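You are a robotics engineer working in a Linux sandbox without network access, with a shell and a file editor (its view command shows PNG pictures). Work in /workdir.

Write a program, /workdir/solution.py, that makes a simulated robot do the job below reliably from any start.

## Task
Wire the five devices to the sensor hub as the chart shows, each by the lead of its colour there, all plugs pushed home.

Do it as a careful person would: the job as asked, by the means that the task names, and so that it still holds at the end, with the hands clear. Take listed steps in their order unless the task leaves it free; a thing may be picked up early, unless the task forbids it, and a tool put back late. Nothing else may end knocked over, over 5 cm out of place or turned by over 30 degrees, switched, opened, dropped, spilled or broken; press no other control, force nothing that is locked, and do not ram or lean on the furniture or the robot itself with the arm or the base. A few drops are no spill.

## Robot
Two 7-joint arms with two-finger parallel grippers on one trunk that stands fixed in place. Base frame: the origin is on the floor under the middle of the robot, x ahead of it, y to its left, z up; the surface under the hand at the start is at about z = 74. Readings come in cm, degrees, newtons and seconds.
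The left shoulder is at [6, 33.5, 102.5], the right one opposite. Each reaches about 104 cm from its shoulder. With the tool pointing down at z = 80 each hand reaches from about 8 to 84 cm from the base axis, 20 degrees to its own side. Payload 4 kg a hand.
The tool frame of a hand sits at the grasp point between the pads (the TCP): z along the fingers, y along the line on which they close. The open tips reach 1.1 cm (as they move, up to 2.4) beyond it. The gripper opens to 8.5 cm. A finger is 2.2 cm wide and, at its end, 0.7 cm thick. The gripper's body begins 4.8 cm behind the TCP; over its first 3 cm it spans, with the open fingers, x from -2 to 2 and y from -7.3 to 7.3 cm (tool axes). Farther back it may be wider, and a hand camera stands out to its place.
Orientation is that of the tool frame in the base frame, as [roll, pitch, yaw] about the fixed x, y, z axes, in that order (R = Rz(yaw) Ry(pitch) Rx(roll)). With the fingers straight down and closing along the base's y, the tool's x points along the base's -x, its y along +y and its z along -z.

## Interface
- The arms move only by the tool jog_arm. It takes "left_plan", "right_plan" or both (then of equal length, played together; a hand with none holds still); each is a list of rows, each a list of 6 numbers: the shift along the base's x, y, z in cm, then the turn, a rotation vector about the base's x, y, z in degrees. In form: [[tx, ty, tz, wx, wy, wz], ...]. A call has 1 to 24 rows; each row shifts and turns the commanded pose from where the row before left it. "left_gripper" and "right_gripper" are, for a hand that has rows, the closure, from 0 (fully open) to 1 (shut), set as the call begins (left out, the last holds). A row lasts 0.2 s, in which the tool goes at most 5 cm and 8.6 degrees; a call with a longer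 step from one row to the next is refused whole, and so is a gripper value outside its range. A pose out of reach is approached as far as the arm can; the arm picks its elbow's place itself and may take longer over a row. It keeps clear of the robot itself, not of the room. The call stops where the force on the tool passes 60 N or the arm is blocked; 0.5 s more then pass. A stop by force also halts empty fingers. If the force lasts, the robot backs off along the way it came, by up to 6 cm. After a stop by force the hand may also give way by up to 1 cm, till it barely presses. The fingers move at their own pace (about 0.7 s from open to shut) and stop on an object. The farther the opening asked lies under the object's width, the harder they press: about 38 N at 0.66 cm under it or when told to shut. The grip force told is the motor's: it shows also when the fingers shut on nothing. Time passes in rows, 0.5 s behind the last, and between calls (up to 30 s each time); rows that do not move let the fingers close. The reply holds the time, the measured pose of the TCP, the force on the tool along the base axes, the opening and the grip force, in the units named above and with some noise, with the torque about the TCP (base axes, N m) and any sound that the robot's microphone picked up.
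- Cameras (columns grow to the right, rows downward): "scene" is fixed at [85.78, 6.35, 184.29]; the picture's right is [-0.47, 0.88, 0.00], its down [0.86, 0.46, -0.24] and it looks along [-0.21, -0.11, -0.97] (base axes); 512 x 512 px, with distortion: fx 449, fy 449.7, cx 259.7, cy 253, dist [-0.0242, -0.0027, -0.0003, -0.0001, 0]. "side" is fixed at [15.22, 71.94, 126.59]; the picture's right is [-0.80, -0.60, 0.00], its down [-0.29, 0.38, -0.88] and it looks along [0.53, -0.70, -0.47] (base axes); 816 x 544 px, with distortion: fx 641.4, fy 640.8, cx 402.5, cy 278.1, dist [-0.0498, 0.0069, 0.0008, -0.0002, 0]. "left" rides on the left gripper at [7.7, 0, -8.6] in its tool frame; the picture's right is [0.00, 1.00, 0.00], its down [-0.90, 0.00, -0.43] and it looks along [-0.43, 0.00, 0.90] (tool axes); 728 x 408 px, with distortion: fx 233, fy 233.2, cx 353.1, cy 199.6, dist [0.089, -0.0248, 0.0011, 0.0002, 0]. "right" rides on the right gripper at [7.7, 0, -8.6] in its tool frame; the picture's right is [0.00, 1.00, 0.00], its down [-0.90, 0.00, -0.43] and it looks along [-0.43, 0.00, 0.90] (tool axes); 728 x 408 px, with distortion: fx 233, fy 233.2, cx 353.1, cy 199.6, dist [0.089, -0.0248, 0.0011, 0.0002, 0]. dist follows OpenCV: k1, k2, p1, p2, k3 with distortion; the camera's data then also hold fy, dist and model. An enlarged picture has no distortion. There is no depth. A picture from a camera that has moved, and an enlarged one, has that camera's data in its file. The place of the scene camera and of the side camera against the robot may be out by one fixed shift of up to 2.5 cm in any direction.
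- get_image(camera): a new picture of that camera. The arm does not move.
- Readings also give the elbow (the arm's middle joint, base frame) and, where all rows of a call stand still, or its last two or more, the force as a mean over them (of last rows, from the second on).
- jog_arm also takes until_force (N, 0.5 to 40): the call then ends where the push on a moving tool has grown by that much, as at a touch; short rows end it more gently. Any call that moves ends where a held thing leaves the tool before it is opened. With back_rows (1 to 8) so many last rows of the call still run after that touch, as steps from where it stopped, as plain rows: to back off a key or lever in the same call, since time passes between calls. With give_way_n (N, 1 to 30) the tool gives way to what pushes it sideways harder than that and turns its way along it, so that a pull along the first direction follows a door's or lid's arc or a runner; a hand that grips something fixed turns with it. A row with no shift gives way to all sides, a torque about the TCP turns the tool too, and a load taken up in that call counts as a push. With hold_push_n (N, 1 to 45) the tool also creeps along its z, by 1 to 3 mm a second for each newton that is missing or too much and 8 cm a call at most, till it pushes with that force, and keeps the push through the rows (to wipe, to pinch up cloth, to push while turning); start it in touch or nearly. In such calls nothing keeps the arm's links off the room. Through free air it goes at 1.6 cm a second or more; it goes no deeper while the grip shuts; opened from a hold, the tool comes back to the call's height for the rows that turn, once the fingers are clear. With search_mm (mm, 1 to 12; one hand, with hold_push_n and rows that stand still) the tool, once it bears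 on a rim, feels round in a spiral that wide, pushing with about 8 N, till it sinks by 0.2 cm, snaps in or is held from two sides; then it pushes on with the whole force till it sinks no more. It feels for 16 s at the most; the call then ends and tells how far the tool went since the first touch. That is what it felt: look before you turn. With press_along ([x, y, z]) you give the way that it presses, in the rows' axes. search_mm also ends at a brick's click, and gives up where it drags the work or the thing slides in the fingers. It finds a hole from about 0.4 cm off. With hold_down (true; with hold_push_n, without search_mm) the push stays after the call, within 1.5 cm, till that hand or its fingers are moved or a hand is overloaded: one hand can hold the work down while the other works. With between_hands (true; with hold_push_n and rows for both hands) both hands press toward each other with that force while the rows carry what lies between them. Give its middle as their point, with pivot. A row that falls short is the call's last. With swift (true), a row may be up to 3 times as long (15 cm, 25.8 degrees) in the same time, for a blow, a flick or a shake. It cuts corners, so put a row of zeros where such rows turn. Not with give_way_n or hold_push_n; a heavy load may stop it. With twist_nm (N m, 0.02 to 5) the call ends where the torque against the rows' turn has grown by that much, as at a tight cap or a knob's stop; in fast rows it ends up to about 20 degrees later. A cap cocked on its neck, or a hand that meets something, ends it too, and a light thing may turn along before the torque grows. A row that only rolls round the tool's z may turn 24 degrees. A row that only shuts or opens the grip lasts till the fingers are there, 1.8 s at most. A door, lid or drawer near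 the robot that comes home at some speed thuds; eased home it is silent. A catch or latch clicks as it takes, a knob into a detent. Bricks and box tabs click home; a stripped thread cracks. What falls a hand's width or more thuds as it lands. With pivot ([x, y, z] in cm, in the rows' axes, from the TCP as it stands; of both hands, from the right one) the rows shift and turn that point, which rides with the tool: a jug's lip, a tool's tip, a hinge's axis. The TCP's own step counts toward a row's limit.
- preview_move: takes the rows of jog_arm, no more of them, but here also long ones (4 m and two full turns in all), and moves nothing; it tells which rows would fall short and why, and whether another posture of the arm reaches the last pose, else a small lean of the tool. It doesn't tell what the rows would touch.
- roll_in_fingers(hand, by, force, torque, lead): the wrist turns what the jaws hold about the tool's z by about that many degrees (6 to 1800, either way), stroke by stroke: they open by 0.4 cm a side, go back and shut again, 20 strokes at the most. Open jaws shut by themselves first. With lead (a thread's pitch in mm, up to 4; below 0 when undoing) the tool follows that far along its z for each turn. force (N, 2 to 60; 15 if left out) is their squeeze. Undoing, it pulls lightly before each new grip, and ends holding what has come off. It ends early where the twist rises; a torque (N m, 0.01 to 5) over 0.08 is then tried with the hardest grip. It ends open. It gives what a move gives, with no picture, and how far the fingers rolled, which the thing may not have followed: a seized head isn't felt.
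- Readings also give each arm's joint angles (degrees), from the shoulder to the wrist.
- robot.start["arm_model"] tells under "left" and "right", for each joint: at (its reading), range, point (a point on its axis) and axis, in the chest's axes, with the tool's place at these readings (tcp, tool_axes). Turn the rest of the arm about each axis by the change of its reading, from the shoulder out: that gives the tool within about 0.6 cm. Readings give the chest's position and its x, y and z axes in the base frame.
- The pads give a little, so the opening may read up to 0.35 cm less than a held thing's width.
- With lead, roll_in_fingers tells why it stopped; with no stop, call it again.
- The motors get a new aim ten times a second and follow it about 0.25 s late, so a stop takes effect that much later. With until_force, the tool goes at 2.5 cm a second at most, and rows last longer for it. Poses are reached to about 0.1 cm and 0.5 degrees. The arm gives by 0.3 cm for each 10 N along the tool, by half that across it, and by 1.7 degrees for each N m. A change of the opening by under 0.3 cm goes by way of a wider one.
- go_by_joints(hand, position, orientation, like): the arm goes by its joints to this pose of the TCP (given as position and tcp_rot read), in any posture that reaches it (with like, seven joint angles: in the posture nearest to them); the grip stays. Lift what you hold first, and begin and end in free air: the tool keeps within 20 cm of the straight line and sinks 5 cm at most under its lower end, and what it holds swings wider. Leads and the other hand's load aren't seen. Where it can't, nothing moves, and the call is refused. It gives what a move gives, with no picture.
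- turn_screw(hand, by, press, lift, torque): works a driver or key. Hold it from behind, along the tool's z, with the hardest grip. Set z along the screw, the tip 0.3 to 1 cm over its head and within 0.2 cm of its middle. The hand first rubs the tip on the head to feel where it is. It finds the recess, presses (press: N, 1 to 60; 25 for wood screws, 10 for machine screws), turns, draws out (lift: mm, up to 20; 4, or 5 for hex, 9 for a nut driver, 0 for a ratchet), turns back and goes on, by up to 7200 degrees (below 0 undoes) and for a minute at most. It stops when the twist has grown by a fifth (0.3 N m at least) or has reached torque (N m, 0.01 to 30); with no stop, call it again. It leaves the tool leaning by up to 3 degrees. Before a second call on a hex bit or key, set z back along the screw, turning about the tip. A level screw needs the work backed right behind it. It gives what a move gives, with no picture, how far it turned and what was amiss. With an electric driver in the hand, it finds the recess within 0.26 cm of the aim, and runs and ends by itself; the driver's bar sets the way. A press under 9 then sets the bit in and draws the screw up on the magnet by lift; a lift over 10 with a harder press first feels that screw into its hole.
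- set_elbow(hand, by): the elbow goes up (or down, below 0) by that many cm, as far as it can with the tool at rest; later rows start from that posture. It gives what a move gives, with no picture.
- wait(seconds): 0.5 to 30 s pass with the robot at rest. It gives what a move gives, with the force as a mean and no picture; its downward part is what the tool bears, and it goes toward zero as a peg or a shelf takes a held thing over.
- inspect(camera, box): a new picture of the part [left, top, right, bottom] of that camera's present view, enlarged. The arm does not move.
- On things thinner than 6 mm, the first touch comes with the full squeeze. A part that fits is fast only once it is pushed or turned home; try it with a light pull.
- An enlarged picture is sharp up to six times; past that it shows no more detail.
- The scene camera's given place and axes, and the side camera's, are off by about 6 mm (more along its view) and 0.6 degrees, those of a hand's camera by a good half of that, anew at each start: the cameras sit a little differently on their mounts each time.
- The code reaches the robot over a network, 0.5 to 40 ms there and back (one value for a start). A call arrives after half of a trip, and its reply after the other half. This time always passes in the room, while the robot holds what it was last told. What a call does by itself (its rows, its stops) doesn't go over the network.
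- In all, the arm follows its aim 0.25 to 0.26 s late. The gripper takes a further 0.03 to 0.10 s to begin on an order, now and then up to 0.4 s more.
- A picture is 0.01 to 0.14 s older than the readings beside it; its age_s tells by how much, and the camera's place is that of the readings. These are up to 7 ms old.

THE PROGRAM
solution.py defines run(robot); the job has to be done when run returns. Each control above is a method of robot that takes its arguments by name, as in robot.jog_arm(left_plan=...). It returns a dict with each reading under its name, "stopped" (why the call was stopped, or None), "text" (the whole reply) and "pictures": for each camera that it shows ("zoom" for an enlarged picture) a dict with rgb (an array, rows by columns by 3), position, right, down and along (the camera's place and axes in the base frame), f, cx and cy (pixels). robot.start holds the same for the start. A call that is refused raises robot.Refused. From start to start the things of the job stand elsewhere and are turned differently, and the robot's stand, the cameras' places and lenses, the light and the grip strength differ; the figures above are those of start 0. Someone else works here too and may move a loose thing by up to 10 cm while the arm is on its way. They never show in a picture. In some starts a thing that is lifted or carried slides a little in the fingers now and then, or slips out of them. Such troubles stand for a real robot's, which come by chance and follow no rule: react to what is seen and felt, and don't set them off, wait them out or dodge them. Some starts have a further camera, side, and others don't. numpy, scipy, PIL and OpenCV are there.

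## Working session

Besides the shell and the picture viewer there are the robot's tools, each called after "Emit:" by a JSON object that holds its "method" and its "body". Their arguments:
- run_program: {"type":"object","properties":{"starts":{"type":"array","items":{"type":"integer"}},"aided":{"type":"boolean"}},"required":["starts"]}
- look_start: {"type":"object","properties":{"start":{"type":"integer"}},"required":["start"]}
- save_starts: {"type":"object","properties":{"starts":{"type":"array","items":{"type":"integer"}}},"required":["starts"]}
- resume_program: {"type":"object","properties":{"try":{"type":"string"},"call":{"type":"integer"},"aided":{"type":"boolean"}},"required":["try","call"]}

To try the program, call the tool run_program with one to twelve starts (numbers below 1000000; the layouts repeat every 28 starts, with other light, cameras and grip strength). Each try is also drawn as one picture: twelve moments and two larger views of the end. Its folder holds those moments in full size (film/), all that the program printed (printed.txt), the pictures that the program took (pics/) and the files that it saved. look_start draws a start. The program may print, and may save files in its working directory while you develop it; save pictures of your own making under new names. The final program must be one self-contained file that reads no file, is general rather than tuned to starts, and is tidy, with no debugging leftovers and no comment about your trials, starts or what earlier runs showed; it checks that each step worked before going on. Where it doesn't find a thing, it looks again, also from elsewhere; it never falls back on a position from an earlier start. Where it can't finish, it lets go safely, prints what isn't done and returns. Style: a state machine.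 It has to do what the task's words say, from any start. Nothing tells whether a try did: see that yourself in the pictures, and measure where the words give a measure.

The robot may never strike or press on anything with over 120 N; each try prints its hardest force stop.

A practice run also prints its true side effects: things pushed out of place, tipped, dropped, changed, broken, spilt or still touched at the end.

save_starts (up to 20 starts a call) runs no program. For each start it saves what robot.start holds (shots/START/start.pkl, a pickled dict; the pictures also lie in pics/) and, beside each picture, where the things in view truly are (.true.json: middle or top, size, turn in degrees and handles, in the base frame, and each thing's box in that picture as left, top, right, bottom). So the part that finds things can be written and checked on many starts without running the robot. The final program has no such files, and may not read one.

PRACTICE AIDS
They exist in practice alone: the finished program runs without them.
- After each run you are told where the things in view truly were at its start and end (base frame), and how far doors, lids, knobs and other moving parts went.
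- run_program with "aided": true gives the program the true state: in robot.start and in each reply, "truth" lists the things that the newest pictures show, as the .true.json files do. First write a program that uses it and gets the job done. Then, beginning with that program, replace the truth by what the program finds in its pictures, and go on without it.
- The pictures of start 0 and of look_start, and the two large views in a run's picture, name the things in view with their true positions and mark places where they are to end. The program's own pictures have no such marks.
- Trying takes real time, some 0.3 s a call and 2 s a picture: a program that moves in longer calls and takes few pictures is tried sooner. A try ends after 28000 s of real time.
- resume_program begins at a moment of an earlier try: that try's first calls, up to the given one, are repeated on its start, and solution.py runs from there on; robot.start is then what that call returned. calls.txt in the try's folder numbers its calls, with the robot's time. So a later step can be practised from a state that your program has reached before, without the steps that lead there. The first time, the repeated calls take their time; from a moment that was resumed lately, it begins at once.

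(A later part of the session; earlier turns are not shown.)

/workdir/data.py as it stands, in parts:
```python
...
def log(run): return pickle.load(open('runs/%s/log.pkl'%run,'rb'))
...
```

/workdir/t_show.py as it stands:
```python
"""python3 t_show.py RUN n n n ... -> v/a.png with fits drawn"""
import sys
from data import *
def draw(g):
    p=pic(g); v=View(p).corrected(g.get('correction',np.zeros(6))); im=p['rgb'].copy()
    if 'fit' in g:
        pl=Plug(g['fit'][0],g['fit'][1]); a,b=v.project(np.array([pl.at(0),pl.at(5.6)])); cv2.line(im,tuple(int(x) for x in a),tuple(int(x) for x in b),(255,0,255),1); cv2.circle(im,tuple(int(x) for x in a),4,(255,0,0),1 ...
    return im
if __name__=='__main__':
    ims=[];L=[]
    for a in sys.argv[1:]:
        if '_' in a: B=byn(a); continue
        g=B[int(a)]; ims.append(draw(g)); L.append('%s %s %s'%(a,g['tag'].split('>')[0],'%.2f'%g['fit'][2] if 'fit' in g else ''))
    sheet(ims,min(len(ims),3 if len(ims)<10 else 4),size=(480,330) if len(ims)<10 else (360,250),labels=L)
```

Emit:
{"method": "run_program", "body": {"starts": [11,13,14,16,17,18,19,20,21,23,24,25], "aided": true}}

```text
start 11: the program ran to its end; ended at 1065 s after 720 calls; force stops 0; side effects: sw orange lead a on the floor; sw orange lead b on the floor; picture: runs/025_start11/film.png
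truly, at the start (base frame, cm): grey lead middle [69.0, -27.7, 74.3]; grey plug middle [51.7, -25.5, 74.7], turned -175.0 degrees; grey plug middle [86.2, -30.0, 74.7], turned -172.0 degrees; black lead middle [60.3, -38.6, 74.3]; black plug middle [42.9, -38.9, 74.7], turned -165.0 degrees; black plug middle [77.7, -38.2, 74.7], turned -165.0 degrees; yellow lead middle [74.2, 28.1, 74.3]; yellow plug middle [57.0, 30.4, 74.7], turned -158.0 degrees; yellow plug middle [91.1, 24.3, 74.7], turned -170.0 degrees; green lead middle [69.9, -33.9, 74.3]; green plug middle [52.5, -33.1, 74.7], turned -169.0 degrees; green plug middle [87.2, -34.8, 74.7], turned -169.0 degrees; orange lead middle [77.1, 37.8, 74.3]; orange plug middle [59.7, 38.2, 74.7], turned -169.0 degrees; orange plug middle [94.5, 37.3, 74.7], turned -160.0 degrees
truly, at the end (base frame, cm): grey lead middle [64.1, -27.1, 74.9]; grey plug middle [70.1, -32.0, 74.8], turned 127.0 degrees; grey plug middle [59.7, -32.8, 74.7], turned 88.0 degrees; black lead middle [61.7, 11.3, 84.1]; black plug middle [52.9, 10.9, 79.8], turned 11.0 degrees; black plug middle [62.9, 12.5, 82.0], turned 55.0 degrees; yellow lead middle [58.8, -4.3, 86.0]; yellow plug middle [52.8, -5.9, 79.8], turned -80.0 degrees; yellow plug middle [62.9, 2.5, 80.6], turned -38.0 degrees; green lead middle [60.2, 2.3, 85.4]; green plug middle [52.9, 6.7, 79.8], turned 80.0 degrees; green plug middle [62.9, -7.5, 81.2], turned 17.0 degrees; orange lead middle [24.9, -33.6, 0.5]; orange plug middle [11.3, -37.4, 0.8], turned 40.0 degrees; orange plug middle [40.6, -27.4, 0.7], turned -84.0 degrees; wiring chart middle [91.1, -2.8, 87.3], turned -87.0 degrees
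0 0 faults ['', '', 'lift', 'dev', 'lay2']
176 276 pick: fault: dropped
302 482 plug_in: the plug has left the left hand
327 523 catch: the hanging plug did not come to rest
347 555 catch: the hanging plug did not come to rest
362 576 catch: the left hand missed the plug
379 598 catch: the left hand missed the plug
400 631 catch: the hanging plug did not come to rest
423 672 catch: the hanging plug did not come to rest
441 696 catch: the left hand missed the plug
451 714 lay_down: the lead was put down
501 800 lay_down: the lead was put down
532 831 seek: no plug of the lead was found within reach
562 868 seek: no plug of the lead was found within reach
594 906 seek: no plug of the lead was found within reach
625 944 seek: no plug of the lead was found within reach
654 979 seek: no plug of the lead was found within reach
683 1014 seek: no plug of the lead was found within reach
712 1049 seek: no plug of the lead was found within reach
720 1059 Not done: the lead of the chart's row 1, to port 3, is not home.
720 1059 Not done: the lead of the chart's row 5, to port 4, is not home.
720 1059 end: filled 6 setbacks 18

start 13: the program ran to its end; ended at 1064 s after 683 calls; force stops 0; side effects: none; picture: runs/025_start13/film.png
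truly, at the start (base frame, cm): grey lead middle [66.1, -22.7, 74.3]; grey plug middle [48.8, -20.4, 74.7], turned -175.0 degrees; grey plug middle [83.3, -24.9, 74.7], turned -172.0 degrees; black lead middle [69.1, -34.9, 74.3]; black plug middle [51.8, -36.8, 74.7], turned -160.0 degrees; black plug middle [86.4, -33.0, 74.7], turned -160.0 degrees; yellow lead middle [62.7, 36.6, 74.3]; yellow plug middle [45.3, 36.7, 74.7], turned -168.0 degrees; yellow plug middle [80.1, 36.5, 74.7], turned -159.0 degrees; green lead middle [66.5, -29.0, 74.3]; green plug middle [49.1, -29.0, 74.7], turned -165.0 degrees; green plug middle [83.9, -29.0, 74.7], turned -165.0 degrees; orange lead middle [66.0, 41.8, 74.3]; orange plug middle [48.7, 40.4, 74.7], turned -163.0 degrees; orange plug middle [83.4, 43.1, 74.7], turned -154.0 degrees
truly, at the end (base frame, cm): grey lead middle [59.9, 17.5, 85.4]; grey plug middle [62.9, 27.4, 82.0], turned 68.0 degrees; grey plug middle [52.9, 7.5, 79.8], turned -19.0 degrees; black lead middle [56.9, 12.9, 82.0]; black plug middle [62.9, 17.5, 82.0], turned 55.0 degrees; black plug middle [47.4, 7.3, 75.3], turned -94.0 degrees; yellow lead middle [59.3, 3.1, 88.1]; yellow plug middle [62.9, 7.5, 80.6], turned 174.0 degrees; yellow plug middle [52.9, -0.9, 79.8], turned -80.0 degrees; green lead middle [55.8, 6.3, 81.5]; green plug middle [47.6, 17.2, 75.1], turned -180.0 degrees; green plug middle [62.9, -2.5, 81.2], turned 5.0 degrees; orange lead middle [60.4, -5.0, 85.2]; orange plug middle [62.9, -12.5, 81.0], turned -70.0 degrees; orange plug middle [52.9, 3.3, 79.8], turned -18.0 degrees; wiring chart middle [82.6, 4.5, 87.3], turned -76.0 degrees
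0 0 faults ['', 'port', 'late', '', 'lift']
148 235 plug_in: the plug has left the left hand
175 283 catch: the left hand missed the plug
199 316 catch: the plug in the left hand was not seen
233 366 plug_in: the plug in the left hand was not seen
239 373 plug_in: the plug in the left hand was not seen
245 381 plug_in: the plug in the left hand was not seen
251 389 plug_in: the plug in the left hand was not seen
257 397 plug_in: the plug in the left hand was not seen
260 402 lay_down: the lead was put down
287 421 check: a plug of row 3 has come out
287 421 check: a plug of row 3 has come out
423 661 plug_in: the plug has left the right hand
454 708 catch: the plug in the right hand was not seen
472 734 plug_in: the plug in the right hand was not seen
478 742 plug_in: the plug in the right hand was not seen
484 749 plug_in: the plug in the right hand was not seen
490 756 plug_in: the plug in the right hand was not seen
496 764 plug_in: the plug in the right hand was not seen
502 771 plug_in: the plug in the right hand was not seen
505 776 lay_down: the lead was put down
606 944 pick: fault: dropped
683 1056 Not done: the lead of the chart's row 4, to port 2, is not home.
683 1056 Not done: the lead of the chart's row 2, to port 1, is not home.
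683 1056 end: filled 8 setbacks 19

start 14: the program ran to its end; ended at 1082 s after 736 calls; force stops 0; side effects: none; picture: runs/025_start14/film.png
truly, at the start (base frame, cm): grey lead middle [66.9, -27.9, 74.3]; grey plug middle [49.5, -26.9, 74.7], turned -171.0 degrees; grey plug middle [84.2, -28.9, 74.7], turned -168.0 degrees; black lead middle [63.4, -38.4, 74.3]; black plug middle [46.0, -38.2, 74.7], turned -167.0 degrees; black plug middle [80.7, -38.5, 74.7], turned -167.0 degrees; yellow lead middle [58.4, 31.1, 74.3]; yellow plug middle [41.0, 30.1, 74.7], turned -164.0 degrees; yellow plug middle [75.7, 32.1, 74.7], turned -155.0 degrees; green lead middle [69.1, -32.2, 74.3]; green plug middle [51.7, -31.3, 74.7], turned -170.0 degrees; green plug middle [86.5, -33.1, 74.7], turned -170.0 degrees; orange lead middle [56.5, 40.0, 74.3]; orange plug middle [39.2, 37.9, 74.7], turned -161.0 degrees; orange plug middle [73.8, 42.1, 74.7], turned -151.0 degrees
truly, at the end (base frame, cm): grey lead middle [54.6, 12.7, 85.3]; grey plug middle [57.9, 22.4, 82.0], turned 69.0 degrees; grey plug middle [47.9, 2.5, 79.8], turned -3.0 degrees; black lead middle [55.9, 11.1, 83.6]; black plug middle [57.9, 12.5, 82.0], turned 55.0 degrees; black plug middle [47.9, 10.9, 79.8], turned -4.0 degrees; yellow lead middle [55.7, -12.0, 80.8]; yellow plug middle [52.8, -8.6, 75.5], turned 156.0 degrees; yellow plug middle [62.2, -6.4, 76.3], turned 86.0 degrees; green lead middle [50.8, 1.7, 81.4]; green plug middle [38.7, 8.0, 75.1], turned -175.0 degrees; green plug middle [57.9, -7.5, 81.2], turned 20.0 degrees; orange lead middle [55.8, -9.6, 84.8]; orange plug middle [57.9, -17.5, 81.0], turned -42.0 degrees; orange plug middle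 [47.8, -1.7, 79.8], turned -26.0 degrees
0 0 faults ['aloft', 'port', '', 'lift', '']
40 60 hand_over: the plug has left the left hand
170 274 plug_in: the plug has left the left hand
199 316 catch: the plug in the left hand was not seen
215 344 plug_in: the left hand fell short of its goal
219 349 plug_in: the left hand fell short of its goal
223 353 plug_in: the left hand fell short of its goal
227 358 plug_in: the left hand fell short of its goal
231 363 plug_in: the left hand fell short of its goal
235 367 plug_in: the left hand fell short of its goal
238 370 lay_down: the lead was put down
265 389 check: a plug of row 3 has come out
265 389 check: a plug of row 3 has come out
297 427 seek: no plug of the lead was found within reach
330 470 seek: no plug of the lead was found within reach
363 512 seek: no plug of the lead was found within reach
396 553 seek: no plug of the lead was found within reach
429 595 seek: no plug of the lead was found within reach
462 636 seek: no plug of the lead was found within reach
495 678 seek: no plug of the lead was found within reach
591 845 pick: fault: dropped
736 1075 Not done: the lead of the chart's row 3, to port 5, is not home.
736 1075 Not done: the lead of the chart's row 4, to port 2, is not home.
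736 1075 end: filled 7 setbacks 18

start 16: the program ran to its end; ended at 835 s after 513 calls; force stops 0; side effects: none; picture: runs/025_start16/film.png
truly, at the start (base frame, cm): grey lead middle [60.1, -21.3, 74.3]; grey plug middle [43.0, -24.5, 74.7], turned -157.0 degrees; grey plug middle [77.2, -18.2, 74.7], turned -154.0 degrees; black lead middle [60.0, -37.8, 74.3]; black plug middle [43.2, -42.3, 74.7], turned -151.0 degrees; black plug middle [76.8, -33.2, 74.7], turned -151.0 degrees; yellow lead middle [63.5, 41.4, 74.3]; yellow plug middle [46.1, 40.9, 74.7], turned -166.0 degrees; yellow plug middle [80.9, 41.9, 74.7], turned -157.0 degrees; green lead middle [62.7, -27.2, 74.3]; green plug middle [45.7, -30.9, 74.7], turned -154.0 degrees; green plug middle [79.7, -23.4, 74.7], turned -154.0 degrees; orange lead middle [73.1, 44.6, 74.3]; orange plug middle [55.8, 46.4, 74.7], turned -174.0 degrees; orange plug middle [90.4, 42.8, 74.7], turned -164.0 degrees; wiring chart middle [81.0, 12.0, 87.3], turned -77.0 degrees
truly, at the end (base frame, cm): grey lead middle [53.7, 18.2, 86.3]; grey plug middle [57.9, 27.5, 82.0], turned 69.0 degrees; grey plug middle [47.9, 7.5, 79.8], turned -4.0 degrees; black lead middle [55.4, 19.4, 87.1]; black plug middle [47.9, 15.9, 79.8], turned 90.0 degrees; black plug middle [57.9, 17.5, 82.0], turned -35.0 degrees; yellow lead middle [54.0, 0.6, 85.4]; yellow plug middle [47.9, -0.9, 79.8], turned -79.0 degrees; yellow plug middle [57.9, 7.5, 80.6], turned -39.0 degrees; green lead middle [55.2, 7.5, 85.2]; green plug middle [47.9, 11.7, 79.8], turned 90.0 degrees; green plug middle [57.9, -2.5, 81.2], turned 4.0 degrees; orange lead middle [55.8, -5.0, 84.4]; orange plug middle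 [57.9, -12.5, 81.0], turned -69.0 degrees; orange plug middle [47.9, 3.3, 79.8], turned -11.0 degrees; wiring chart middle [81.0, 12.0, 87.3], turned -77.0 degrees
0 0 faults ['', 'dev', 'lay2', 'lift', '']
104 164 pick: a move was stopped: stopped in row 8 (right hand): the held thing left the tool; the commanded pose is now the measured one
156 251 plug_in: the plug has left the right hand
256 412 lay_down: the lead was put down
349 562 pick: fault: dropped
513 824 end: filled 10 setbacks 4

start 17: the program ran to its end; ended at 985 s after 583 calls; force stops 0; side effects: none; picture: runs/025_start17/film.png
truly, at the start (base frame, cm): grey lead middle [56.2, -26.0, 74.3]; grey plug middle [39.0, -28.7, 74.7], turned -153.0 degrees; grey plug middle [73.0, -21.6, 74.7], turned -125.0 degrees; black lead middle [64.7, -40.6, 74.3]; black plug middle [47.5, -43.1, 74.7], turned -158.0 degrees; black plug middle [81.9, -38.1, 74.7], turned -158.0 degrees; yellow lead middle [64.1, 32.8, 74.3]; yellow plug middle [46.7, 33.2, 74.7], turned -169.0 degrees; yellow plug middle [81.5, 32.4, 74.7], turned -160.0 degrees; green lead middle [62.8, -34.1, 74.3]; green plug middle [45.5, -36.4, 74.7], turned -159.0 degrees; green plug middle [80.0, -31.9, 74.7], turned -159.0 degrees; orange lead middle [61.5, 38.4, 74.3]; orange plug middle [44.1, 39.0, 74.7], turned -170.0 degrees; orange plug middle [78.9, 37.8, 74.7], turned -160.0 degrees; wiring chart middle [86.2, 6.0, 87.3], turned -101.0 degrees
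truly, at the end (base frame, cm): grey lead middle [56.1, -25.8, 74.3]; grey plug middle [39.0, -28.7, 74.7], turned -141.0 degrees; grey plug middle [73.0, -21.6, 74.7], turned -101.0 degrees; black lead middle [57.2, 43.7, 74.8]; black plug middle [46.8, 38.2, 75.1], turned 90.0 degrees; black plug middle [58.6, 36.4, 74.8], turned 113.0 degrees; yellow lead middle [54.4, -5.0, 84.7]; yellow plug middle [47.9, -5.9, 79.8], turned -81.0 degrees; yellow plug middle [57.9, 2.5, 80.6], turned -36.0 degrees; green lead middle [55.1, 3.8, 81.8]; green plug middle [48.5, 15.0, 75.5], turned 71.0 degrees; green plug middle [57.9, -7.5, 81.2], turned 18.0 degrees; orange lead middle [61.2, 38.8, 74.3]; orange plug middle [43.9, 39.6, 74.7], turned -166.0 degrees; orange plug middle [78.6, 37.8, 74.7], turned -149.0 degrees
0 0 faults ['', 'late', 'dev', '', 'lift']
149 232 plug_in: the plug has left the left hand
178 274 catch: the plug in the left hand was not seen
195 302 plug_in: the left hand fell short of its goal
198 304 plug_in: the left hand fell short of its goal
201 307 plug_in: the left hand fell short of its goal
204 309 plug_in: the left hand fell short of its goal
207 312 plug_in: the left hand fell short of its goal
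210 314 plug_in: the left hand fell short of its goal
212 316 lay_down: the lead was put down
261 402 plug_in: the plug has left the left hand
283 432 catch: the plug in the left hand was not seen
285 438 plug_in: a move was stopped: stopped in row 7 (right hand): the held thing left the tool; the commanded pose is now the measured one
303 473 catch: the plug in the left hand was not seen
317 500 catch: the plug in the left hand was not seen
331 527 catch: the plug in the left hand was not seen
345 553 catch: the plug in the left hand was not seen
359 579 catch: the plug in the left hand was not seen
367 604 lay_down: the lead was put down
387 646 pick: the right hand missed the plug
426 714 pick: the right hand missed the plug
445 757 pick: the right hand missed the plug
483 807 seek: no plug of the lead was found within reach
503 856 pick: the right hand missed the plug
540 920 pick: the right hand missed the plug
577 966 seek: no plug of the lead was found within reach
583 982 Not done: the lead of the chart's row 4, to port 2, is not home.
583 982 Not done: the lead of the chart's row 2, to port 1, is not home.
583 982 Not done: the lead of the chart's row 1, to port 3, is not home.
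583 982 Not done: the lead of the chart's row 5, to port 4, is not home.
583 982 end: filled 3 setbacks 25

start 18: the program ran to its end; ended at 1098 s after 741 calls; force stops 0; side effects: none; picture: runs/025_start18/film.png
truly, at the start (base frame, cm): grey lead middle [77.2, -25.9, 74.3]; grey plug middle [60.2, -29.9, 74.7], turned -154.0 degrees; grey plug middle [94.1, -21.9, 74.7], turned -151.0 degrees; black lead middle [84.2, -32.5, 74.3]; black plug middle [67.7, -38.0, 74.7], turned -148.0 degrees; black plug middle [100.7, -27.0, 74.7], turned -148.0 degrees; yellow lead middle [74.3, 36.5, 74.3]; yellow plug middle [56.9, 35.7, 74.7], turned -165.0 degrees; yellow plug middle [91.7, 37.2, 74.7], turned -156.0 degrees; green lead middle [68.5, -31.7, 74.3]; green plug middle [52.2, -37.9, 74.7], turned -146.0 degrees; green plug middle [84.8, -25.6, 74.7], turned -146.0 degrees; orange lead middle [77.7, 43.2, 74.3]; orange plug middle [60.3, 41.4, 74.7], turned -162.0 degrees; orange plug middle [95.0, 45.0, 74.7], turned -152.0 degrees
truly, at the end (base frame, cm): grey lead middle [77.1, -25.9, 74.3]; grey plug middle [60.2, -29.8, 74.7], turned -172.0 degrees; grey plug middle [94.1, -21.9, 74.7], turned -149.0 degrees; black lead middle [77.1, -27.9, 74.3]; black plug middle [60.1, -31.7, 74.7], turned 121.0 degrees; black plug middle [94.3, -25.1, 74.7], turned -173.0 degrees; yellow lead middle [64.0, -4.5, 85.3]; yellow plug middle [57.9, -5.9, 79.8], turned -80.0 degrees; yellow plug middle [67.9, 2.5, 80.6], turned -38.0 degrees; green lead middle [65.2, 2.4, 85.1]; green plug middle [57.9, 6.7, 79.8], turned 80.0 degrees; green plug middle [67.9, -7.5, 81.2], turned 8.0 degrees; orange lead middle [65.9, -10.2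, 84.3]; orange plug middle [67.9, -17.5, 81.0], turned -69.0 degrees; orange plug middle [58.0, -1.7, 79.8], turned -10.0 degrees; wiring chart middle [95.2, 7.2, 87.3], turned -103.0 degrees
0 0 faults ['', 'dev', 'lift', 'aloft', '']
130 206 plug_in: the plug has left the right hand
214 331 pick: fault: dropped
231 360 pick: the right hand missed the plug
250 393 pick: the right hand missed the plug
269 426 pick: the right hand missed the plug
290 461 pick: the right hand missed the plug
327 517 pick: the right hand missed the plug
364 572 pick: the right hand missed the plug
402 629 pick: the right hand missed the plug
429 671 pick: the right hand missed the plug
465 710 seek: no plug of the lead was found within reach
498 750 seek: no plug of the lead was found within reach
531 791 seek: no plug of the lead was found within reach
564 832 seek: no plug of the lead was found within reach
597 872 seek: no plug of the lead was found within reach
630 913 seek: no plug of the lead was found within reach
663 952 seek: no plug of the lead was found within reach
741 1092 Not done: the lead of the chart's row 2, to port 1, is not home.
741 1092 Not done: the lead of the chart's row 1, to port 3, is not home.
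741 1092 end: filled 6 setbacks 17

start 19: the program ran to its end; ended at 882 s after 557 calls; force stops 0; side effects: none; picture: runs/025_start19/film.png
truly, at the start (base frame, cm): grey lead middle [81.8, -19.4, 74.3]; grey plug middle [64.5, -21.5, 74.7], turned -161.0 degrees; grey plug middle [99.1, -17.3, 74.7], turned -158.0 degrees; black lead middle [86.2, -31.0, 74.4]; black plug middle [69.0, -30.1, 74.8], turned -13.0 degrees; black plug middle [103.5, -29.6, 74.7], turned -165.0 degrees; yellow lead middle [76.0, 36.6, 74.3]; yellow plug middle [58.6, 35.9, 74.7], turned -176.0 degrees; yellow plug middle [93.4, 37.0, 74.7], turned -169.0 degrees; green lead middle [68.9, -33.5, 74.3]; green plug middle [52.3, -38.4, 74.7], turned 159.0 degrees; green plug middle [85.7, -28.8, 74.7], turned -119.0 degrees; orange lead middle [65.7, 41.5, 74.3]; orange plug middle [48.9, 37.1, 74.7], turned -154.0 degrees; orange plug middle [82.7, 45.4, 74.7], turned -153.0 degrees; wiring chart middle [82.9, 9.0, 87.3], turned -86.0 degrees
truly, at the end (base frame, cm): grey lead middle [64.7, 17.7, 85.4]; grey plug middle [67.9, 27.4, 82.0], turned 70.0 degrees; grey plug middle [57.9, 7.5, 79.8], turned -3.0 degrees; black lead middle [65.7, 15.9, 83.6]; black plug middle [67.9, 17.5, 82.0], turned 55.0 degrees; black plug middle [57.8, 15.9, 79.8], turned -7.0 degrees; yellow lead middle [64.2, -0.1, 85.7]; yellow plug middle [57.9, -0.9, 79.8], turned -80.0 degrees; yellow plug middle [67.9, 7.5, 80.6], turned -41.0 degrees; green lead middle [65.3, 7.4, 84.7]; green plug middle [57.9, 11.7, 79.8], turned 80.0 degrees; green plug middle [67.9, -2.5, 81.2], turned 10.0 degrees; orange lead middle [64.6, -2.1, 83.4]; orange plug middle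 [67.8, -12.5, 81.1], turned -69.0 degrees; orange plug middle [62.9, 9.5, 76.3], turned 0.0 degrees; wiring chart middle [82.9, 9.0, 87.3], turned -86.0 degrees
0 0 faults ['', 'dev', '', 'lift', 'late']
136 214 plug_in: the plug has left the right hand
277 443 pick: fault: dropped
419 686 plug_in: the plug has left the left hand
451 737 catch: the plug in the left hand was not seen
474 770 plug_in: the plug would not go home in this grip
503 814 catch: the plug in the left hand was not seen
521 839 plug_in: the plug in the left hand was not seen
527 846 plug_in: the plug in the left hand was not seen
533 853 plug_in: the plug in the left hand was not seen
539 860 plug_in: the plug in the left hand was not seen
542 866 lay_down: the lead was put down
557 871 Not done: the lead of the chart's row 5, to port 4, is not home.
557 871 end: filled 9 setbacks 11

start 20: the program ran to its end; ended at 867 s after 572 calls; force stops 0; side effects: none; picture: runs/025_start20/film.png
truly, at the start (base frame, cm): grey lead middle [62.1, -27.0, 74.3]; grey plug middle [44.7, -27.6, 74.7], turned -166.0 degrees; grey plug middle [79.5, -26.4, 74.7], turned -163.0 degrees; black lead middle [61.1, -38.8, 74.3]; black plug middle [43.7, -38.2, 74.7], turned -168.0 degrees; black plug middle [78.5, -39.3, 74.7], turned -168.0 degrees; yellow lead middle [66.0, 32.2, 74.3]; yellow plug middle [48.7, 34.8, 74.7], turned -176.0 degrees; yellow plug middle [83.2, 29.7, 74.7], turned -167.0 degrees; green lead middle [69.0, -33.4, 74.3]; green plug middle [51.6, -33.7, 74.7], turned -166.0 degrees; green plug middle [86.4, -33.2, 74.7], turned -166.0 degrees; orange lead middle [78.9, 39.5, 74.3]; orange plug middle [61.6, 41.6, 74.7], turned -175.0 degrees; orange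 plug middle [96.1, 37.4, 74.7], turned -165.0 degrees
truly, at the end (base frame, cm): grey lead middle [53.7, -38.3, 74.6]; grey plug middle [62.1, -39.3, 74.9], turned -145.0 degrees; grey plug middle [51.9, -28.4, 74.9], turned 94.0 degrees; black lead middle [55.2, 12.8, 76.9]; black plug middle [59.2, 15.0, 75.6], turned 109.0 degrees; black plug middle [43.9, 6.1, 75.0], turned 48.0 degrees; yellow lead middle [59.0, -4.3, 85.2]; yellow plug middle [52.8, -5.9, 79.8], turned -81.0 degrees; yellow plug middle [62.9, 2.5, 80.6], turned -60.0 degrees; green lead middle [60.1, 2.6, 85.5]; green plug middle [52.9, 6.7, 79.8], turned 79.0 degrees; green plug middle [62.9, -7.5, 81.2], turned 22.0 degrees; orange lead middle [60.6, -10.1, 84.2]; orange plug middle [62.9, -17.5, 81.0], turned -71.0 degrees; orange plug middle [52.9, -1.7, 79.8], turned -12.0 degrees; wiring chart middle [84.1, 2.5, 87.3], turned -100.0 degrees
0 0 faults ['lift', '', 'dev', 'lay2', '']
38 53 pick: fault: dropped
221 349 plug_in: the plug has left the left hand
243 382 catch: the plug hung askew, so its cable was pulled straight
261 405 catch: the plug in the left hand was not seen
263 411 plug_in: the right hand fell short of its goal
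265 413 plug_in: a move was stopped: stopped in row 2 (right hand): the held thing left the tool; the commanded pose is now the measured one
287 444 catch: the plug in the right hand was not seen
292 451 plug_in: the plug in the left hand was not seen
298 458 plug_in: the plug in the left hand was not seen
302 466 lay_down: a move was stopped: stopped in row 8 (right hand): the held thing left the tool; the commanded pose is now the measured one
358 562 lay_down: the lead was put down
420 654 catch: the hanging plug was not seen
431 667 catch: the hanging plug was not seen
442 680 catch: the hanging plug was not seen
453 692 catch: the hanging plug was not seen
464 705 catch: the hanging plug was not seen
475 718 catch: the hanging plug was not seen
486 730 catch: the hanging plug was not seen
494 748 lay_down: the lead was put down
572 860 Not done: the lead of the chart's row 2, to port 1, is not home.
572 860 Not done: the lead of the chart's row 1, to port 3, is not home.
572 860 end: filled 6 setbacks 19

start 21: the program ran to its end; ended at 1073 s after 748 calls; force stops 0; side effects: none; picture: runs/025_start21/film.png
truly, at the start (base frame, cm): grey lead middle [62.9, -31.5, 74.3]; grey plug middle [45.5, -30.8, 74.7], turned -170.0 degrees; grey plug middle [80.3, -32.3, 74.7], turned -167.0 degrees; black lead middle [70.0, -43.7, 74.3]; black plug middle [52.6, -43.5, 74.7], turned -167.0 degrees; black plug middle [87.4, -43.9, 74.7], turned -167.0 degrees; yellow lead middle [63.6, 28.5, 74.3]; yellow plug middle [46.4, 26.1, 74.7], turned -160.0 degrees; yellow plug middle [80.9, 30.9, 74.7], turned -150.0 degrees; green lead middle [67.2, -37.7, 74.3]; green plug middle [50.0, -35.7, 74.7], turned -173.0 degrees; green plug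 middle [84.5, -39.7, 74.7], turned -173.0 degrees; orange lead middle [56.2, 34.8, 74.3]; orange plug middle [38.9, 37.2, 74.7], turned -175.0 degrees; orange plug middle [73.4, 32.4, 74.7], turned -166.0 degrees
truly, at the end (base frame, cm): grey lead middle [55.0, 7.4, 83.6]; grey plug middle [57.9, 17.4, 82.0], turned 69.0 degrees; grey plug middle [51.9, -4.6, 76.4], turned -44.0 degrees; black lead middle [56.6, 5.8, 84.9]; black plug middle [57.9, 7.5, 82.0], turned 53.0 degrees; black plug middle [47.9, 5.9, 79.8], turned -20.0 degrees; yellow lead middle [52.7, -13.0, 77.0]; yellow plug middle [53.3, -9.1, 75.7], turned -48.0 degrees; yellow plug middle [60.0, -7.5, 75.6], turned 71.0 degrees; green lead middle [49.1, -11.7, 80.3]; green plug middle [42.2, -22.0, 74.8], turned -168.0 degrees; green plug middle [57.9, -12.5, 81.2], turned 3.0 degrees; orange lead middle [56.1, 34.8, 74.3]; orange plug middle [38.9, 37.2, 74.7], turned 177.0 degrees; orange plug middle [73.4, 32.5, 74.7], turned -163.0 degrees
0 0 faults ['lift', 'port', '', 'late', '']
42 62 pick: fault: dropped
173 278 plug_in: the plug has left the left hand
201 325 catch: the plug in the left hand was not seen
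232 370 plug_in: the plug in the left hand was not seen
238 378 plug_in: the plug in the left hand was not seen
244 386 plug_in: the plug in the left hand was not seen
250 394 plug_in: the plug in the left hand was not seen
256 402 plug_in: the plug in the left hand was not seen
262 409 plug_in: the plug in the left hand was not seen
265 415 lay_down: the lead was put down
292 433 check: a plug of row 3 has come out
292 433 check: a plug of row 3 has come out
324 472 seek: no plug of the lead was found within reach
357 514 seek: no plug of the lead was found within reach
390 554 seek: no plug of the lead was found within reach
423 594 seek: no plug of the lead was found within reach
456 634 seek: no plug of the lead was found within reach
489 675 seek: no plug of the lead was found within reach
522 717 seek: no plug of the lead was found within reach
657 947 plug_in: the plug has left the right hand
688 995 catch: the plug in the right hand was not seen
707 1022 plug_in: the plug in the right hand was not seen
713 1030 plug_in: the plug in the right hand was not seen
719 1037 plug_in: the plug in the right hand was not seen
725 1044 plug_in: the plug in the right hand was not seen
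731 1052 plug_in: the plug in the right hand was not seen
737 1059 plug_in: the plug in the right hand was not seen
740 1064 lay_down: the lead was put down
748 1070 Not done: the lead of the chart's row 3, to port 5, is not home.
748 1070 Not done: the lead of the chart's row 4, to port 2, is not home.
748 1070 Not done: the lead of the chart's row 1, to port 3, is not home.
748 1070 Not done: the lead of the chart's row 5, to port 4, is not home.
748 1070 end: filled 4 setbacks 26

start 23: the program ran to its end; ended at 1108 s after 742 calls; force stops 0; side effects: sw orange lead a on the floor; sw orange lead b on the floor; picture: runs/025_start23/film.png
truly, at the start (base frame, cm): grey lead middle [71.3, -20.7, 74.3]; grey plug middle [54.2, -24.0, 74.7], turned -157.0 degrees; grey plug middle [88.4, -17.4, 74.7], turned -154.0 degrees; black lead middle [86.8, -25.0, 74.3]; black plug middle [69.4, -26.5, 74.7], turned -161.0 degrees; black plug middle [104.1, -23.4, 74.7], turned -161.0 degrees; yellow lead middle [75.5, 38.6, 74.3]; yellow plug middle [58.4, 35.5, 74.7], turned -158.0 degrees; yellow plug middle [92.6, 41.6, 74.7], turned -148.0 degrees; green lead middle [73.3, -31.3, 74.3]; green plug middle [55.9, -32.7, 74.7], turned -162.0 degrees; green plug middle [90.6, -29.9, 74.7], turned -162.0 degrees; orange lead middle [65.6, 44.5, 74.3]; orange plug middle [48.6, 41.1, 74.7], turned -156.0 degrees; orange plug middle [82.7, 47.9, 74.7], turned -147.0 degrees
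truly, at the end (base frame, cm): grey lead middle [64.6, 17.7, 85.3]; grey plug middle [67.9, 27.4, 82.0], turned 70.0 degrees; grey plug middle [57.9, 7.5, 79.8], turned -2.0 degrees; black lead middle [66.1, 15.8, 83.7]; black plug middle [67.9, 17.5, 82.0], turned 55.0 degrees; black plug middle [57.9, 15.9, 79.8], turned -18.0 degrees; yellow lead middle [64.1, 0.2, 85.4]; yellow plug middle [57.9, -0.9, 79.8], turned -80.0 degrees; yellow plug middle [67.9, 7.5, 80.6], turned -33.0 degrees; green lead middle [79.0, -31.7, 75.5]; green plug middle [91.6, -33.5, 74.9], turned 139.0 degrees; green plug middle [76.3, -24.2, 74.7], turned -109.0 degrees; orange lead middle [43.6, 38.6, 0.5]; orange plug middle [57.5, 36.7, 0.7], turned -136.0 degrees; orange plug middle [36.8, 26.3, 0.7], turned -171.0 degrees; wiring chart middle [88.5, 13.2, 87.3], turned -75.0 degrees
0 0 faults ['', 'port', '', 'lift', 'aloft']
151 238 plug_in: the plug has left the left hand
180 284 catch: the plug hung askew, so its cable was pulled straight
199 312 catch: the plug hung askew, so its cable was pulled straight
222 349 catch: the plug hung askew, so its cable was pulled straight
241 377 catch: the plug hung askew, so its cable was pulled straight
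260 406 catch: the plug hung askew, so its cable was pulled straight
279 434 catch: the plug hung askew, so its cable was pulled straight
298 461 catch: the plug hung askew, so its cable was pulled straight
307 477 lay_down: the lead was put down
327 513 pick: the right hand missed the plug
418 666 pick: fault: dropped
510 819 hand_over: the plug has left the left hand
542 854 seek: no plug of the lead was found within reach
574 895 seek: no plug of the lead was found within reach
606 935 seek: no plug of the lead was found within reach
638 974 seek: no plug of the lead was found within reach
670 1013 seek: no plug of the lead was found within reach
702 1052 seek: no plug of the lead was found within reach
734 1091 seek: no plug of the lead was found within reach
742 1102 Not done: the lead of the chart's row 4, to port 2, is not home.
742 1102 Not done: the lead of the chart's row 5, to port 4, is not home.
742 1102 end: filled 6 setbacks 19

start 24: the program ran to its end; ended at 997 s after 634 calls; force stops 0; side effects: none; picture: runs/025_start24/film.png
truly, at the start (base frame, cm): grey lead middle [69.5, -26.2, 74.3]; grey plug middle [52.3, -28.8, 74.7], turned -159.0 degrees; grey plug middle [86.7, -23.6, 74.7], turned -156.0 degrees; black lead middle [82.5, -38.2, 74.3]; black plug middle [65.3, -41.1, 74.7], turned -114.0 degrees; black plug middle [99.6, -35.3, 74.7], turned -126.0 degrees; yellow lead middle [75.8, 35.0, 74.3]; yellow plug middle [58.4, 35.5, 74.7], turned -171.0 degrees; yellow plug middle [93.1, 33.3, 74.7], turned -179.0 degrees; green lead middle [71.4, -37.5, 74.4]; green plug middle [54.1, -36.4, 74.7], turned -123.0 degrees; green plug middle [88.8, -38.5, 74.8], turned -2.0 degrees; orange lead middle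 [76.6, 36.2, 74.7]; orange plug middle [60.2, 30.4, 74.7], turned 112.0 degrees; orange plug middle [93.7, 39.6, 74.7], turned -80.0 degrees
truly, at the end (base frame, cm): grey lead middle [69.5, -26.2, 74.3]; grey plug middle [52.3, -28.6, 74.7], turned -168.0 degrees; grey plug middle [86.7, -23.6, 74.7], turned -163.0 degrees; black lead middle [65.8, 11.1, 83.6]; black plug middle [67.9, 12.5, 82.0], turned 56.0 degrees; black plug middle [57.9, 10.9, 79.8], turned -3.0 degrees; yellow lead middle [71.2, -34.0, 76.4]; yellow plug middle [72.4, -30.0, 74.8], turned -89.0 degrees; yellow plug middle [62.6, -30.5, 74.9], turned -24.0 degrees; green lead middle [69.8, -35.3, 74.7]; green plug middle [53.4, -31.2, 74.8], turned -112.0 degrees; green plug middle [86.9, -33.7, 74.7], turned 101.0 degrees; orange lead middle [66.8, 34.9, 74.5]; orange plug middle [50.4, 29.1, 74.7], turned 111.0 degrees; orange plug middle [83.8, 38.3, 74.7], turned -83.0 degrees; wiring chart middle [91.9, 3.6, 87.3], turned -72.0 degrees
0 0 faults ['lay', 'lift', '', '', 'dev']
45 75 lay_down: the lead was put down
63 109 pick: a move was stopped: stopped in row 7 (left hand): the held thing left the tool; the commanded pose is now the measured one
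111 188 catch: the plug in the left hand was not seen
116 195 plug_in: the plug in the left hand was not seen
122 203 plug_in: the plug in the left hand was not seen
128 210 plug_in: the plug in the left hand was not seen
134 218 plug_in: the plug in the left hand was not seen
140 226 plug_in: the plug in the left hand was not seen
149 244 lay_down: the lead was put down
174 285 pick: fault: dropped
191 317 pick: the right hand missed the plug
210 350 pick: the right hand missed the plug
229 385 pick: the right hand missed the plug
248 419 pick: the right hand missed the plug
267 454 pick: the right hand missed the plug
286 489 pick: the right hand missed the plug
305 524 pick: the right hand missed the plug
407 688 pick: the right hand missed the plug
428 722 pick: the right hand missed the plug
464 762 seek: no plug of the lead was found within reach
505 826 pick: the right hand missed the plug
541 866 seek: no plug of the lead was found within reach
574 907 seek: no plug of the lead was found within reach
594 945 pick: the right hand missed the plug
630 985 seek: no plug of the lead was found within reach
634 996 Not done: the lead of the chart's row 3, to port 5, is not home.
634 996 Not done: the lead of the chart's row 4, to port 2, is not home.
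634 996 Not done: the lead of the chart's row 1, to port 3, is not home.
634 996 Not done: the lead of the chart's row 5, to port 4, is not home.
634 996 end: filled 2 setbacks 25

start 25: the program ran to its end; ended at 845 s after 555 calls; force stops 0; side effects: none; picture: runs/025_start25/film.png
truly, at the start (base frame, cm): grey lead middle [65.0, -31.9, 74.5]; grey plug middle [47.7, -30.4, 74.7], turned 128.0 degrees; grey plug middle [82.3, -33.4, 74.7], turned -68.0 degrees; black lead middle [74.8, -45.1, 74.3]; black plug middle [57.5, -46.4, 74.7], turned -162.0 degrees; black plug middle [92.2, -43.7, 74.7], turned -162.0 degrees; yellow lead middle [65.6, 24.2, 74.3]; yellow plug middle [48.2, 24.9, 74.7], turned -170.0 degrees; yellow plug middle [83.0, 23.4, 74.7], turned -161.0 degrees; green lead middle [67.3, -32.4, 74.5]; green plug middle [50.3, -35.7, 74.7], turned -84.0 degrees; green plug middle [83.7, -26.7, 74.7], turned 107.0 degrees; orange lead middle [75.7, 34.9, 74.3]; orange plug middle [58.4, 33.7, 74.7], turned -164.0 degrees; orange plug middle [93.1, 36.1, 74.7], turned -154.0 degrees; wiring chart middle [82.4, -2.2, 87.3], turned -101.0 degrees
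truly, at the end (base frame, cm): grey lead middle [57.5, 8.7, 83.0]; grey plug middle [62.9, 17.4, 82.0], turned 69.0 degrees; grey plug middle [50.5, -3.2, 78.3], turned 14.0 degrees; black lead middle [61.0, 6.4, 83.6]; black plug middle [62.8, 7.5, 82.1], turned 54.0 degrees; black plug middle [52.9, 5.9, 79.8], turned -23.0 degrees; yellow lead middle [59.6, -9.7, 85.4]; yellow plug middle [52.9, -10.9, 79.8], turned -81.0 degrees; yellow plug middle [62.9, -2.5, 80.6], turned -36.0 degrees; green lead middle [60.1, -1.5, 85.8]; green plug middle [58.3, 4.5, 77.2], turned 130.0 degrees; green plug middle [62.8, -12.5, 81.2], turned 65.0 degrees; orange lead middle [60.6, -15.0, 84.5]; orange plug middle [62.9, -22.5, 81.0], turned -71.0 degrees; orange plug middle [52.8, -6.7, 79.8], turned -8.0 degrees; wiring chart middle [82.4, -2.2, 87.3], turned -101.0 degrees
0 0 faults ['', 'port', '', 'late', 'lift']
144 226 plug_in: the plug has left the left hand
172 267 catch: the plug in the left hand was not seen
190 294 plug_in: the plug in the left hand was not seen
196 301 plug_in: the plug in the left hand was not seen
202 308 plug_in: the plug in the left hand was not seen
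208 315 plug_in: the plug in the left hand was not seen
214 322 plug_in: the plug in the left hand was not seen
220 329 plug_in: the plug in the left hand was not seen
223 335 lay_down: the lead was put down
369 568 plug_in: the plug has left the right hand
400 613 catch: the plug in the right hand was not seen
420 643 plug_in: the plug in the right hand was not seen
426 650 plug_in: the plug in the right hand was not seen
432 657 plug_in: the plug in the right hand was not seen
438 664 plug_in: the plug in the right hand was not seen
444 671 plug_in: the plug in the right hand was not seen
450 678 plug_in: the plug in the right hand was not seen
453 684 lay_down: the lead was put down
474 719 pick: fault: dropped
555 835 Not done: the lead of the chart's row 4, to port 2, is not home.
555 835 Not done: the lead of the chart's row 1, to port 3, is not home.
555 835 end: filled 8 setbacks 19
```

```bash
cd /workdir && cat > lg.sh <<'E'
#!/bin/bash
# lg.sh RUN from to [width]
awk -v a="$2" -v b="$3" '{n=$1+0} n>=a&&n<=b{p=1} n>b{p=0} p' runs/$1/log.txt | sed 's/>sight:[0-9]*//; s/ cpu.*//; s/ q \[.*\] ey [-0-9]*//; s/  */ /g' | cut -c1-${4:-170}
E
chmod +x lg.sh; ./lg.sh 025_start18 226 231; ./lg.sh 025_start24 186 191; ./lg.sh 025_start17 382 387; ./lg.sh 025_start23 322 327;  ./lg.sh 025_start24 402 407; python3 t_show.py 025_start18 226 228 025_start24 186 188 404 025_start17 382 384 025_start23 322 324
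```

```text
226 jog 354.8 pick:923 R [58.8, -32.28, 79.61] op 3.26 F [-1, 0, 0] 
 227 fit pick:924>lying:1141 r black score 0.71 col black at [ 60.17 -31.85 74.58] nose [-0.97 -0.25 0. ] moved [-0.07 0. -0.13] err [ 0.07 -0.15 -0.12]
 room 0
228 jog 356.9 pick:931 R [58.64, -32.21, 78.07] op 3.26 F [-1, 0, -1] 
229 jog 358.1 pick:932 R [58.69, -32.23, 77.84] op 3.26 F [0, 0, 1] stopped in row 3 (right hand): the force on the tool changed by as much as was asked; the 
230 jog 359.0 pick:933 R [58.56, -32.24, 77.95] op 3.26 F [0, 0, 0] 
231 jog 360.2 pick:934>close:1193 R [58.56, -32.25, 77.96] op 0.00 F [1, 0, -1] 
!!! pick: the right hand missed the plug
186 jog 311.6 pick:923 R [51.81, -31.03, 79.45] op 3.18 F [-1, 0, 0] 
 187 fit pick:924>lying:1141 r green score 0.74 col green at [ 53.43 -31.5 74.95] nose [-0.94 0.33 -0.09] moved [ 0.1 -0.02 0.24] err [ 0.13 -0.1 0.05]
 room 0
188 jog 313.6 pick:931 R [51.77, -30.95, 78.15] op 3.18 F [0, 0, 0] 
189 jog 314.9 pick:932 R [51.78, -30.95, 77.83] op 3.18 F [-1, 0, 2] stopped in row 4 (right hand): the force on the tool changed by as much as was asked; the 
190 jog 315.9 pick:933 R [51.8, -30.97, 77.91] op 3.18 F [0, 0, 0] 
191 jog 317.0 pick:934>close:1193 R [51.82, -30.95, 77.99] op 0.02 F [1, 0, 2] 
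!!! pick: the right hand missed the plug
 382 fit pick:921>lying:1141 r grey score 0.65 col grey at [ 39.08 -28.64 74.96] nose [-0.98 -0.19 -0.04] moved [ 0.07 -0.04 0.25] err [0.08 0.06 0.26]
383 jog 636.5 pick:923 R [37.52, -28.83, 79.44] op 0.44 F [0, 0, 0] 
 384 fit pick:924>lying:1141 r grey score 0.63 col grey at [ 39.13 -28.61 74.99] nose [-0.98 -0.19 -0.04] moved [0.13 0.04 0.29] err [0.13 0.09 0.29]
 room 0
385 jog 638.6 pick:931 R [37.44, -28.96, 78.0] op 0.44 F [-1, 0, 0] 
386 jog 640.2 pick:932 R [37.28, -28.89, 76.54] op 0.44 F [0, 0, 0] 
387 jog 645.7 pick:934>close:1193 R [37.3, -28.89, 76.56] op 0.44 F [0, 0, 0] 
!!! pick: the right hand missed the plug
322 jog 507.0 pick:923 R [67.54, -26.72, 79.64] op 3.25 F [0, 0, 0] 
 323 fit pick:924>lying:1141 r black score 0.67 col black at [ 69.27 -26.4 74.75] nose [-1. -0.09 -0.01] moved [0.01 0.07 0.01] err [-0.03 -0.1 0.05]
 room 0
324 jog 509.4 pick:931 R [67.56, -26.48, 78.09] op 3.25 F [1, 0, 0] 
325 jog 511.1 pick:932 R [67.58, -26.56, 77.02] op 3.25 F [1, 0, 0] stopped in row 5 (right hand): the force on the tool changed by as much as was asked; the 
326 jog 512.0 pick:933 R [67.6, -26.54, 77.26] op 3.25 F [0, -1, 0] 
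327 jog 513.1 pick:934>close:1193 R [67.81, -26.55, 77.89] op 0.01 F [-1, -1, 9] 
!!! pick: the right hand missed the plug
402 jog 682.0 pick:923 R [50.83, -28.79, 79.41] op 3.17 F [0, 1, 0] 
 403 fit pick:924>lying:1141 r grey score 0.61 col grey at [ 52.48 -28.63 74.9 ] nose [-0.99 -0.12 -0.03] moved [0.08 0.04 0.2 ] err [ 0.18 -0.03 0.2 ]
 room 0
404 jog 684.2 pick:931 R [50.75, -28.86, 78.1] op 3.17 F [-1, 0, 0] 
405 jog 685.4 pick:932 R [50.81, -28.84, 77.81] op 3.17 F [0, 0, 1] stopped in row 3 (right hand): the force on the tool changed by as much as was asked; the 
406 jog 686.4 pick:933 R [50.81, -28.84, 77.93] op 3.17 F [0, 0, 0] 
407 jog 687.5 pick:934>close:1193 R [50.81, -28.85, 77.94] op 0.01 F [1, 1, 0] 
!!! pick: the right hand missed the plugTraceback (most recent call last):
  File "/workdir/t_show.py", line 13, in <module>
    g=B[int(a)]; ims.append(draw(g)); L.append('%s %s %s'%(a,g['tag'].split('>')[0],'%.2f'%g['fit'][2] if 'fit' in g else ''))
      ~^^^^^^^^
KeyError: 226
```

View /workdir/v/a.png

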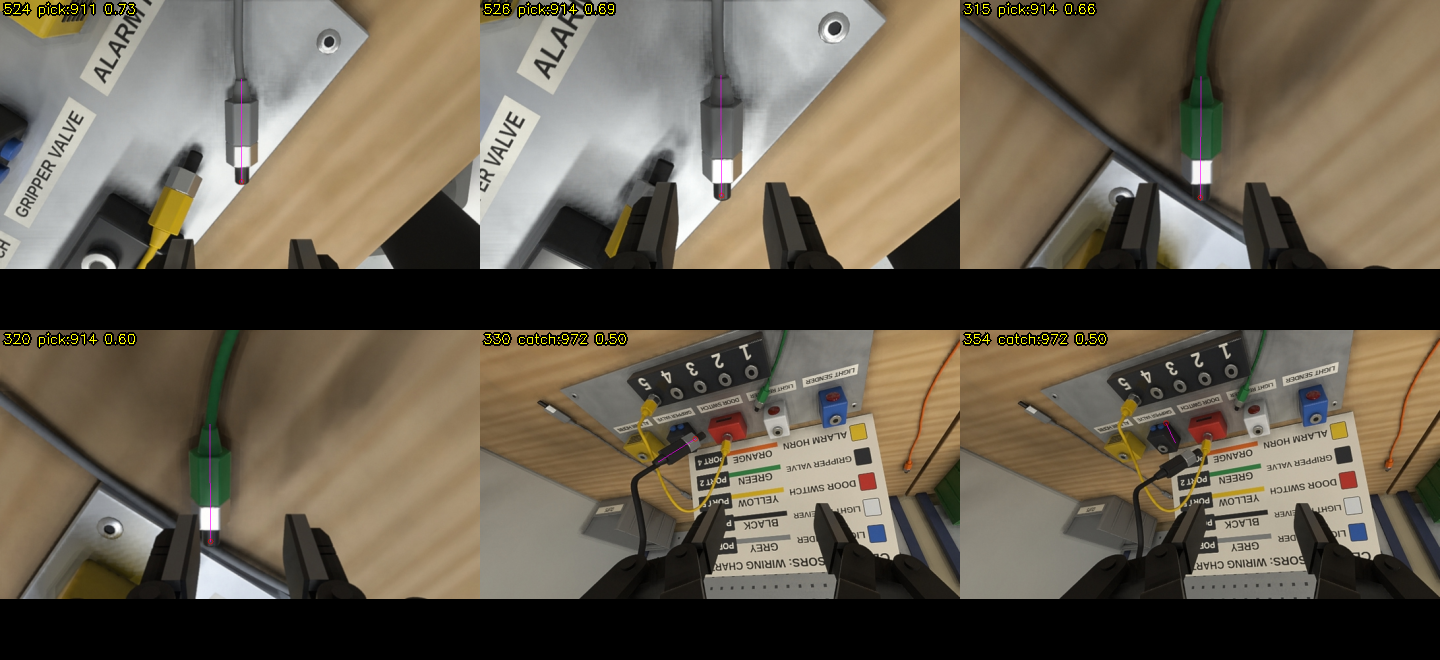

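```bash
cd /workdir && python3 t_show.py 025_start18 225 227 025_start24 185 187 403 025_start17 382 384 025_start23 321 323; ./lg.sh 025_start17 360 383 | grep -v ' fit '
```

```text
360 wai 584.2 recover:1088 
361 jog 589.7 recover:1091>release:1201 R [53.06, -15.55, 99.88] op 0.03 F [0, 0, 0] 
362 jog 590.7 lay_down:1053 L [48.07, 3.86, 122.19] op 1.49 F [0, 0, 0] 
363 jog 594.5 lay_down:1054 L [50.01, 37.64, 112.07] op 1.49 F [0, 1, 0] 
364 jog 597.3 lay_down:1055 L [63.02, 37.58, 101.96] op 1.49 F [-1, -1, -1] 
365 jog 600.3 lay_down:1056 L [48.93, 37.53, 79.97] op 1.49 F [0, 1, 0] 
366 jog 602.5 lay_down:1057 L [49.05, 37.5, 76.93] op 1.49 F [0, 0, 1] stopped in row 8 (left hand): the force on the tool changed by as much as was asked; the c
367 jog 603.5 lay_down:1058>release:1201 L [49.06, 37.53, 76.86] op 3.26 F [0, 0, 1] 
!!! lay_down: the lead was put down
368 wai 604.5 recover:1088 
369 jog 605.2 recover:1091>release:1201 R [53.06, -15.56, 99.88] op 0.03 F [0, 0, 1] 
370 jog 606.4 recover:1094>withdraw:1214 L [50.62, 37.87, 81.68] op 3.26 F [0, 1, 1] 
371 set 607.5 recover:1094>withdraw:1215 L [50.6, 37.88, 81.64] op 3.26 F [-1, 0, -1] 
372 jog 609.0 recover:1094>withdraw:1215 L [50.67, 37.81, 98.98] op 3.26 F [0, 0, 0] 
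373 go_ 612.4 seek:902 R [49.86, -27.5, 102.3] op 0.20 F [0, 0, 0] 
374 jog 613.8 seek:902 L [50.08, 32.56, 102.27] op 8.52 F [0, 0, 0] 
 candidates [('r', [39.0, -29.0]), ('r', [51.0, -4.0]), ('l', [60.0, 7.0]), ('l', [55.0, 9.0]), ('l', [55.0, 7.0]), ('r', [55.0, -11.0]), ('r', [56.0, -21.0]), ('l', [60.
 room 0
378 jog 619.1 pick:917>rest:1204 L [50.0, 32.5, 102.25] op 8.52 F [-1, 0, 0] 
379 jog 624.6 pick:918 R [49.81, -27.42, 102.13] op 0.36 F [-1, 1, 0] 
380 go_ 632.5 pick:919 R [45.02, -28.9, 101.05] op 0.37 F [0, 0, 0] 
381 jog 634.1 pick:920 R [37.22, -29.09, 85.57] op 0.37 F [0, 0, 0] 
383 jog 636.5 pick:923 R [37.52, -28.83, 79.44] op 0.44 F [0, 0, 0] 
```

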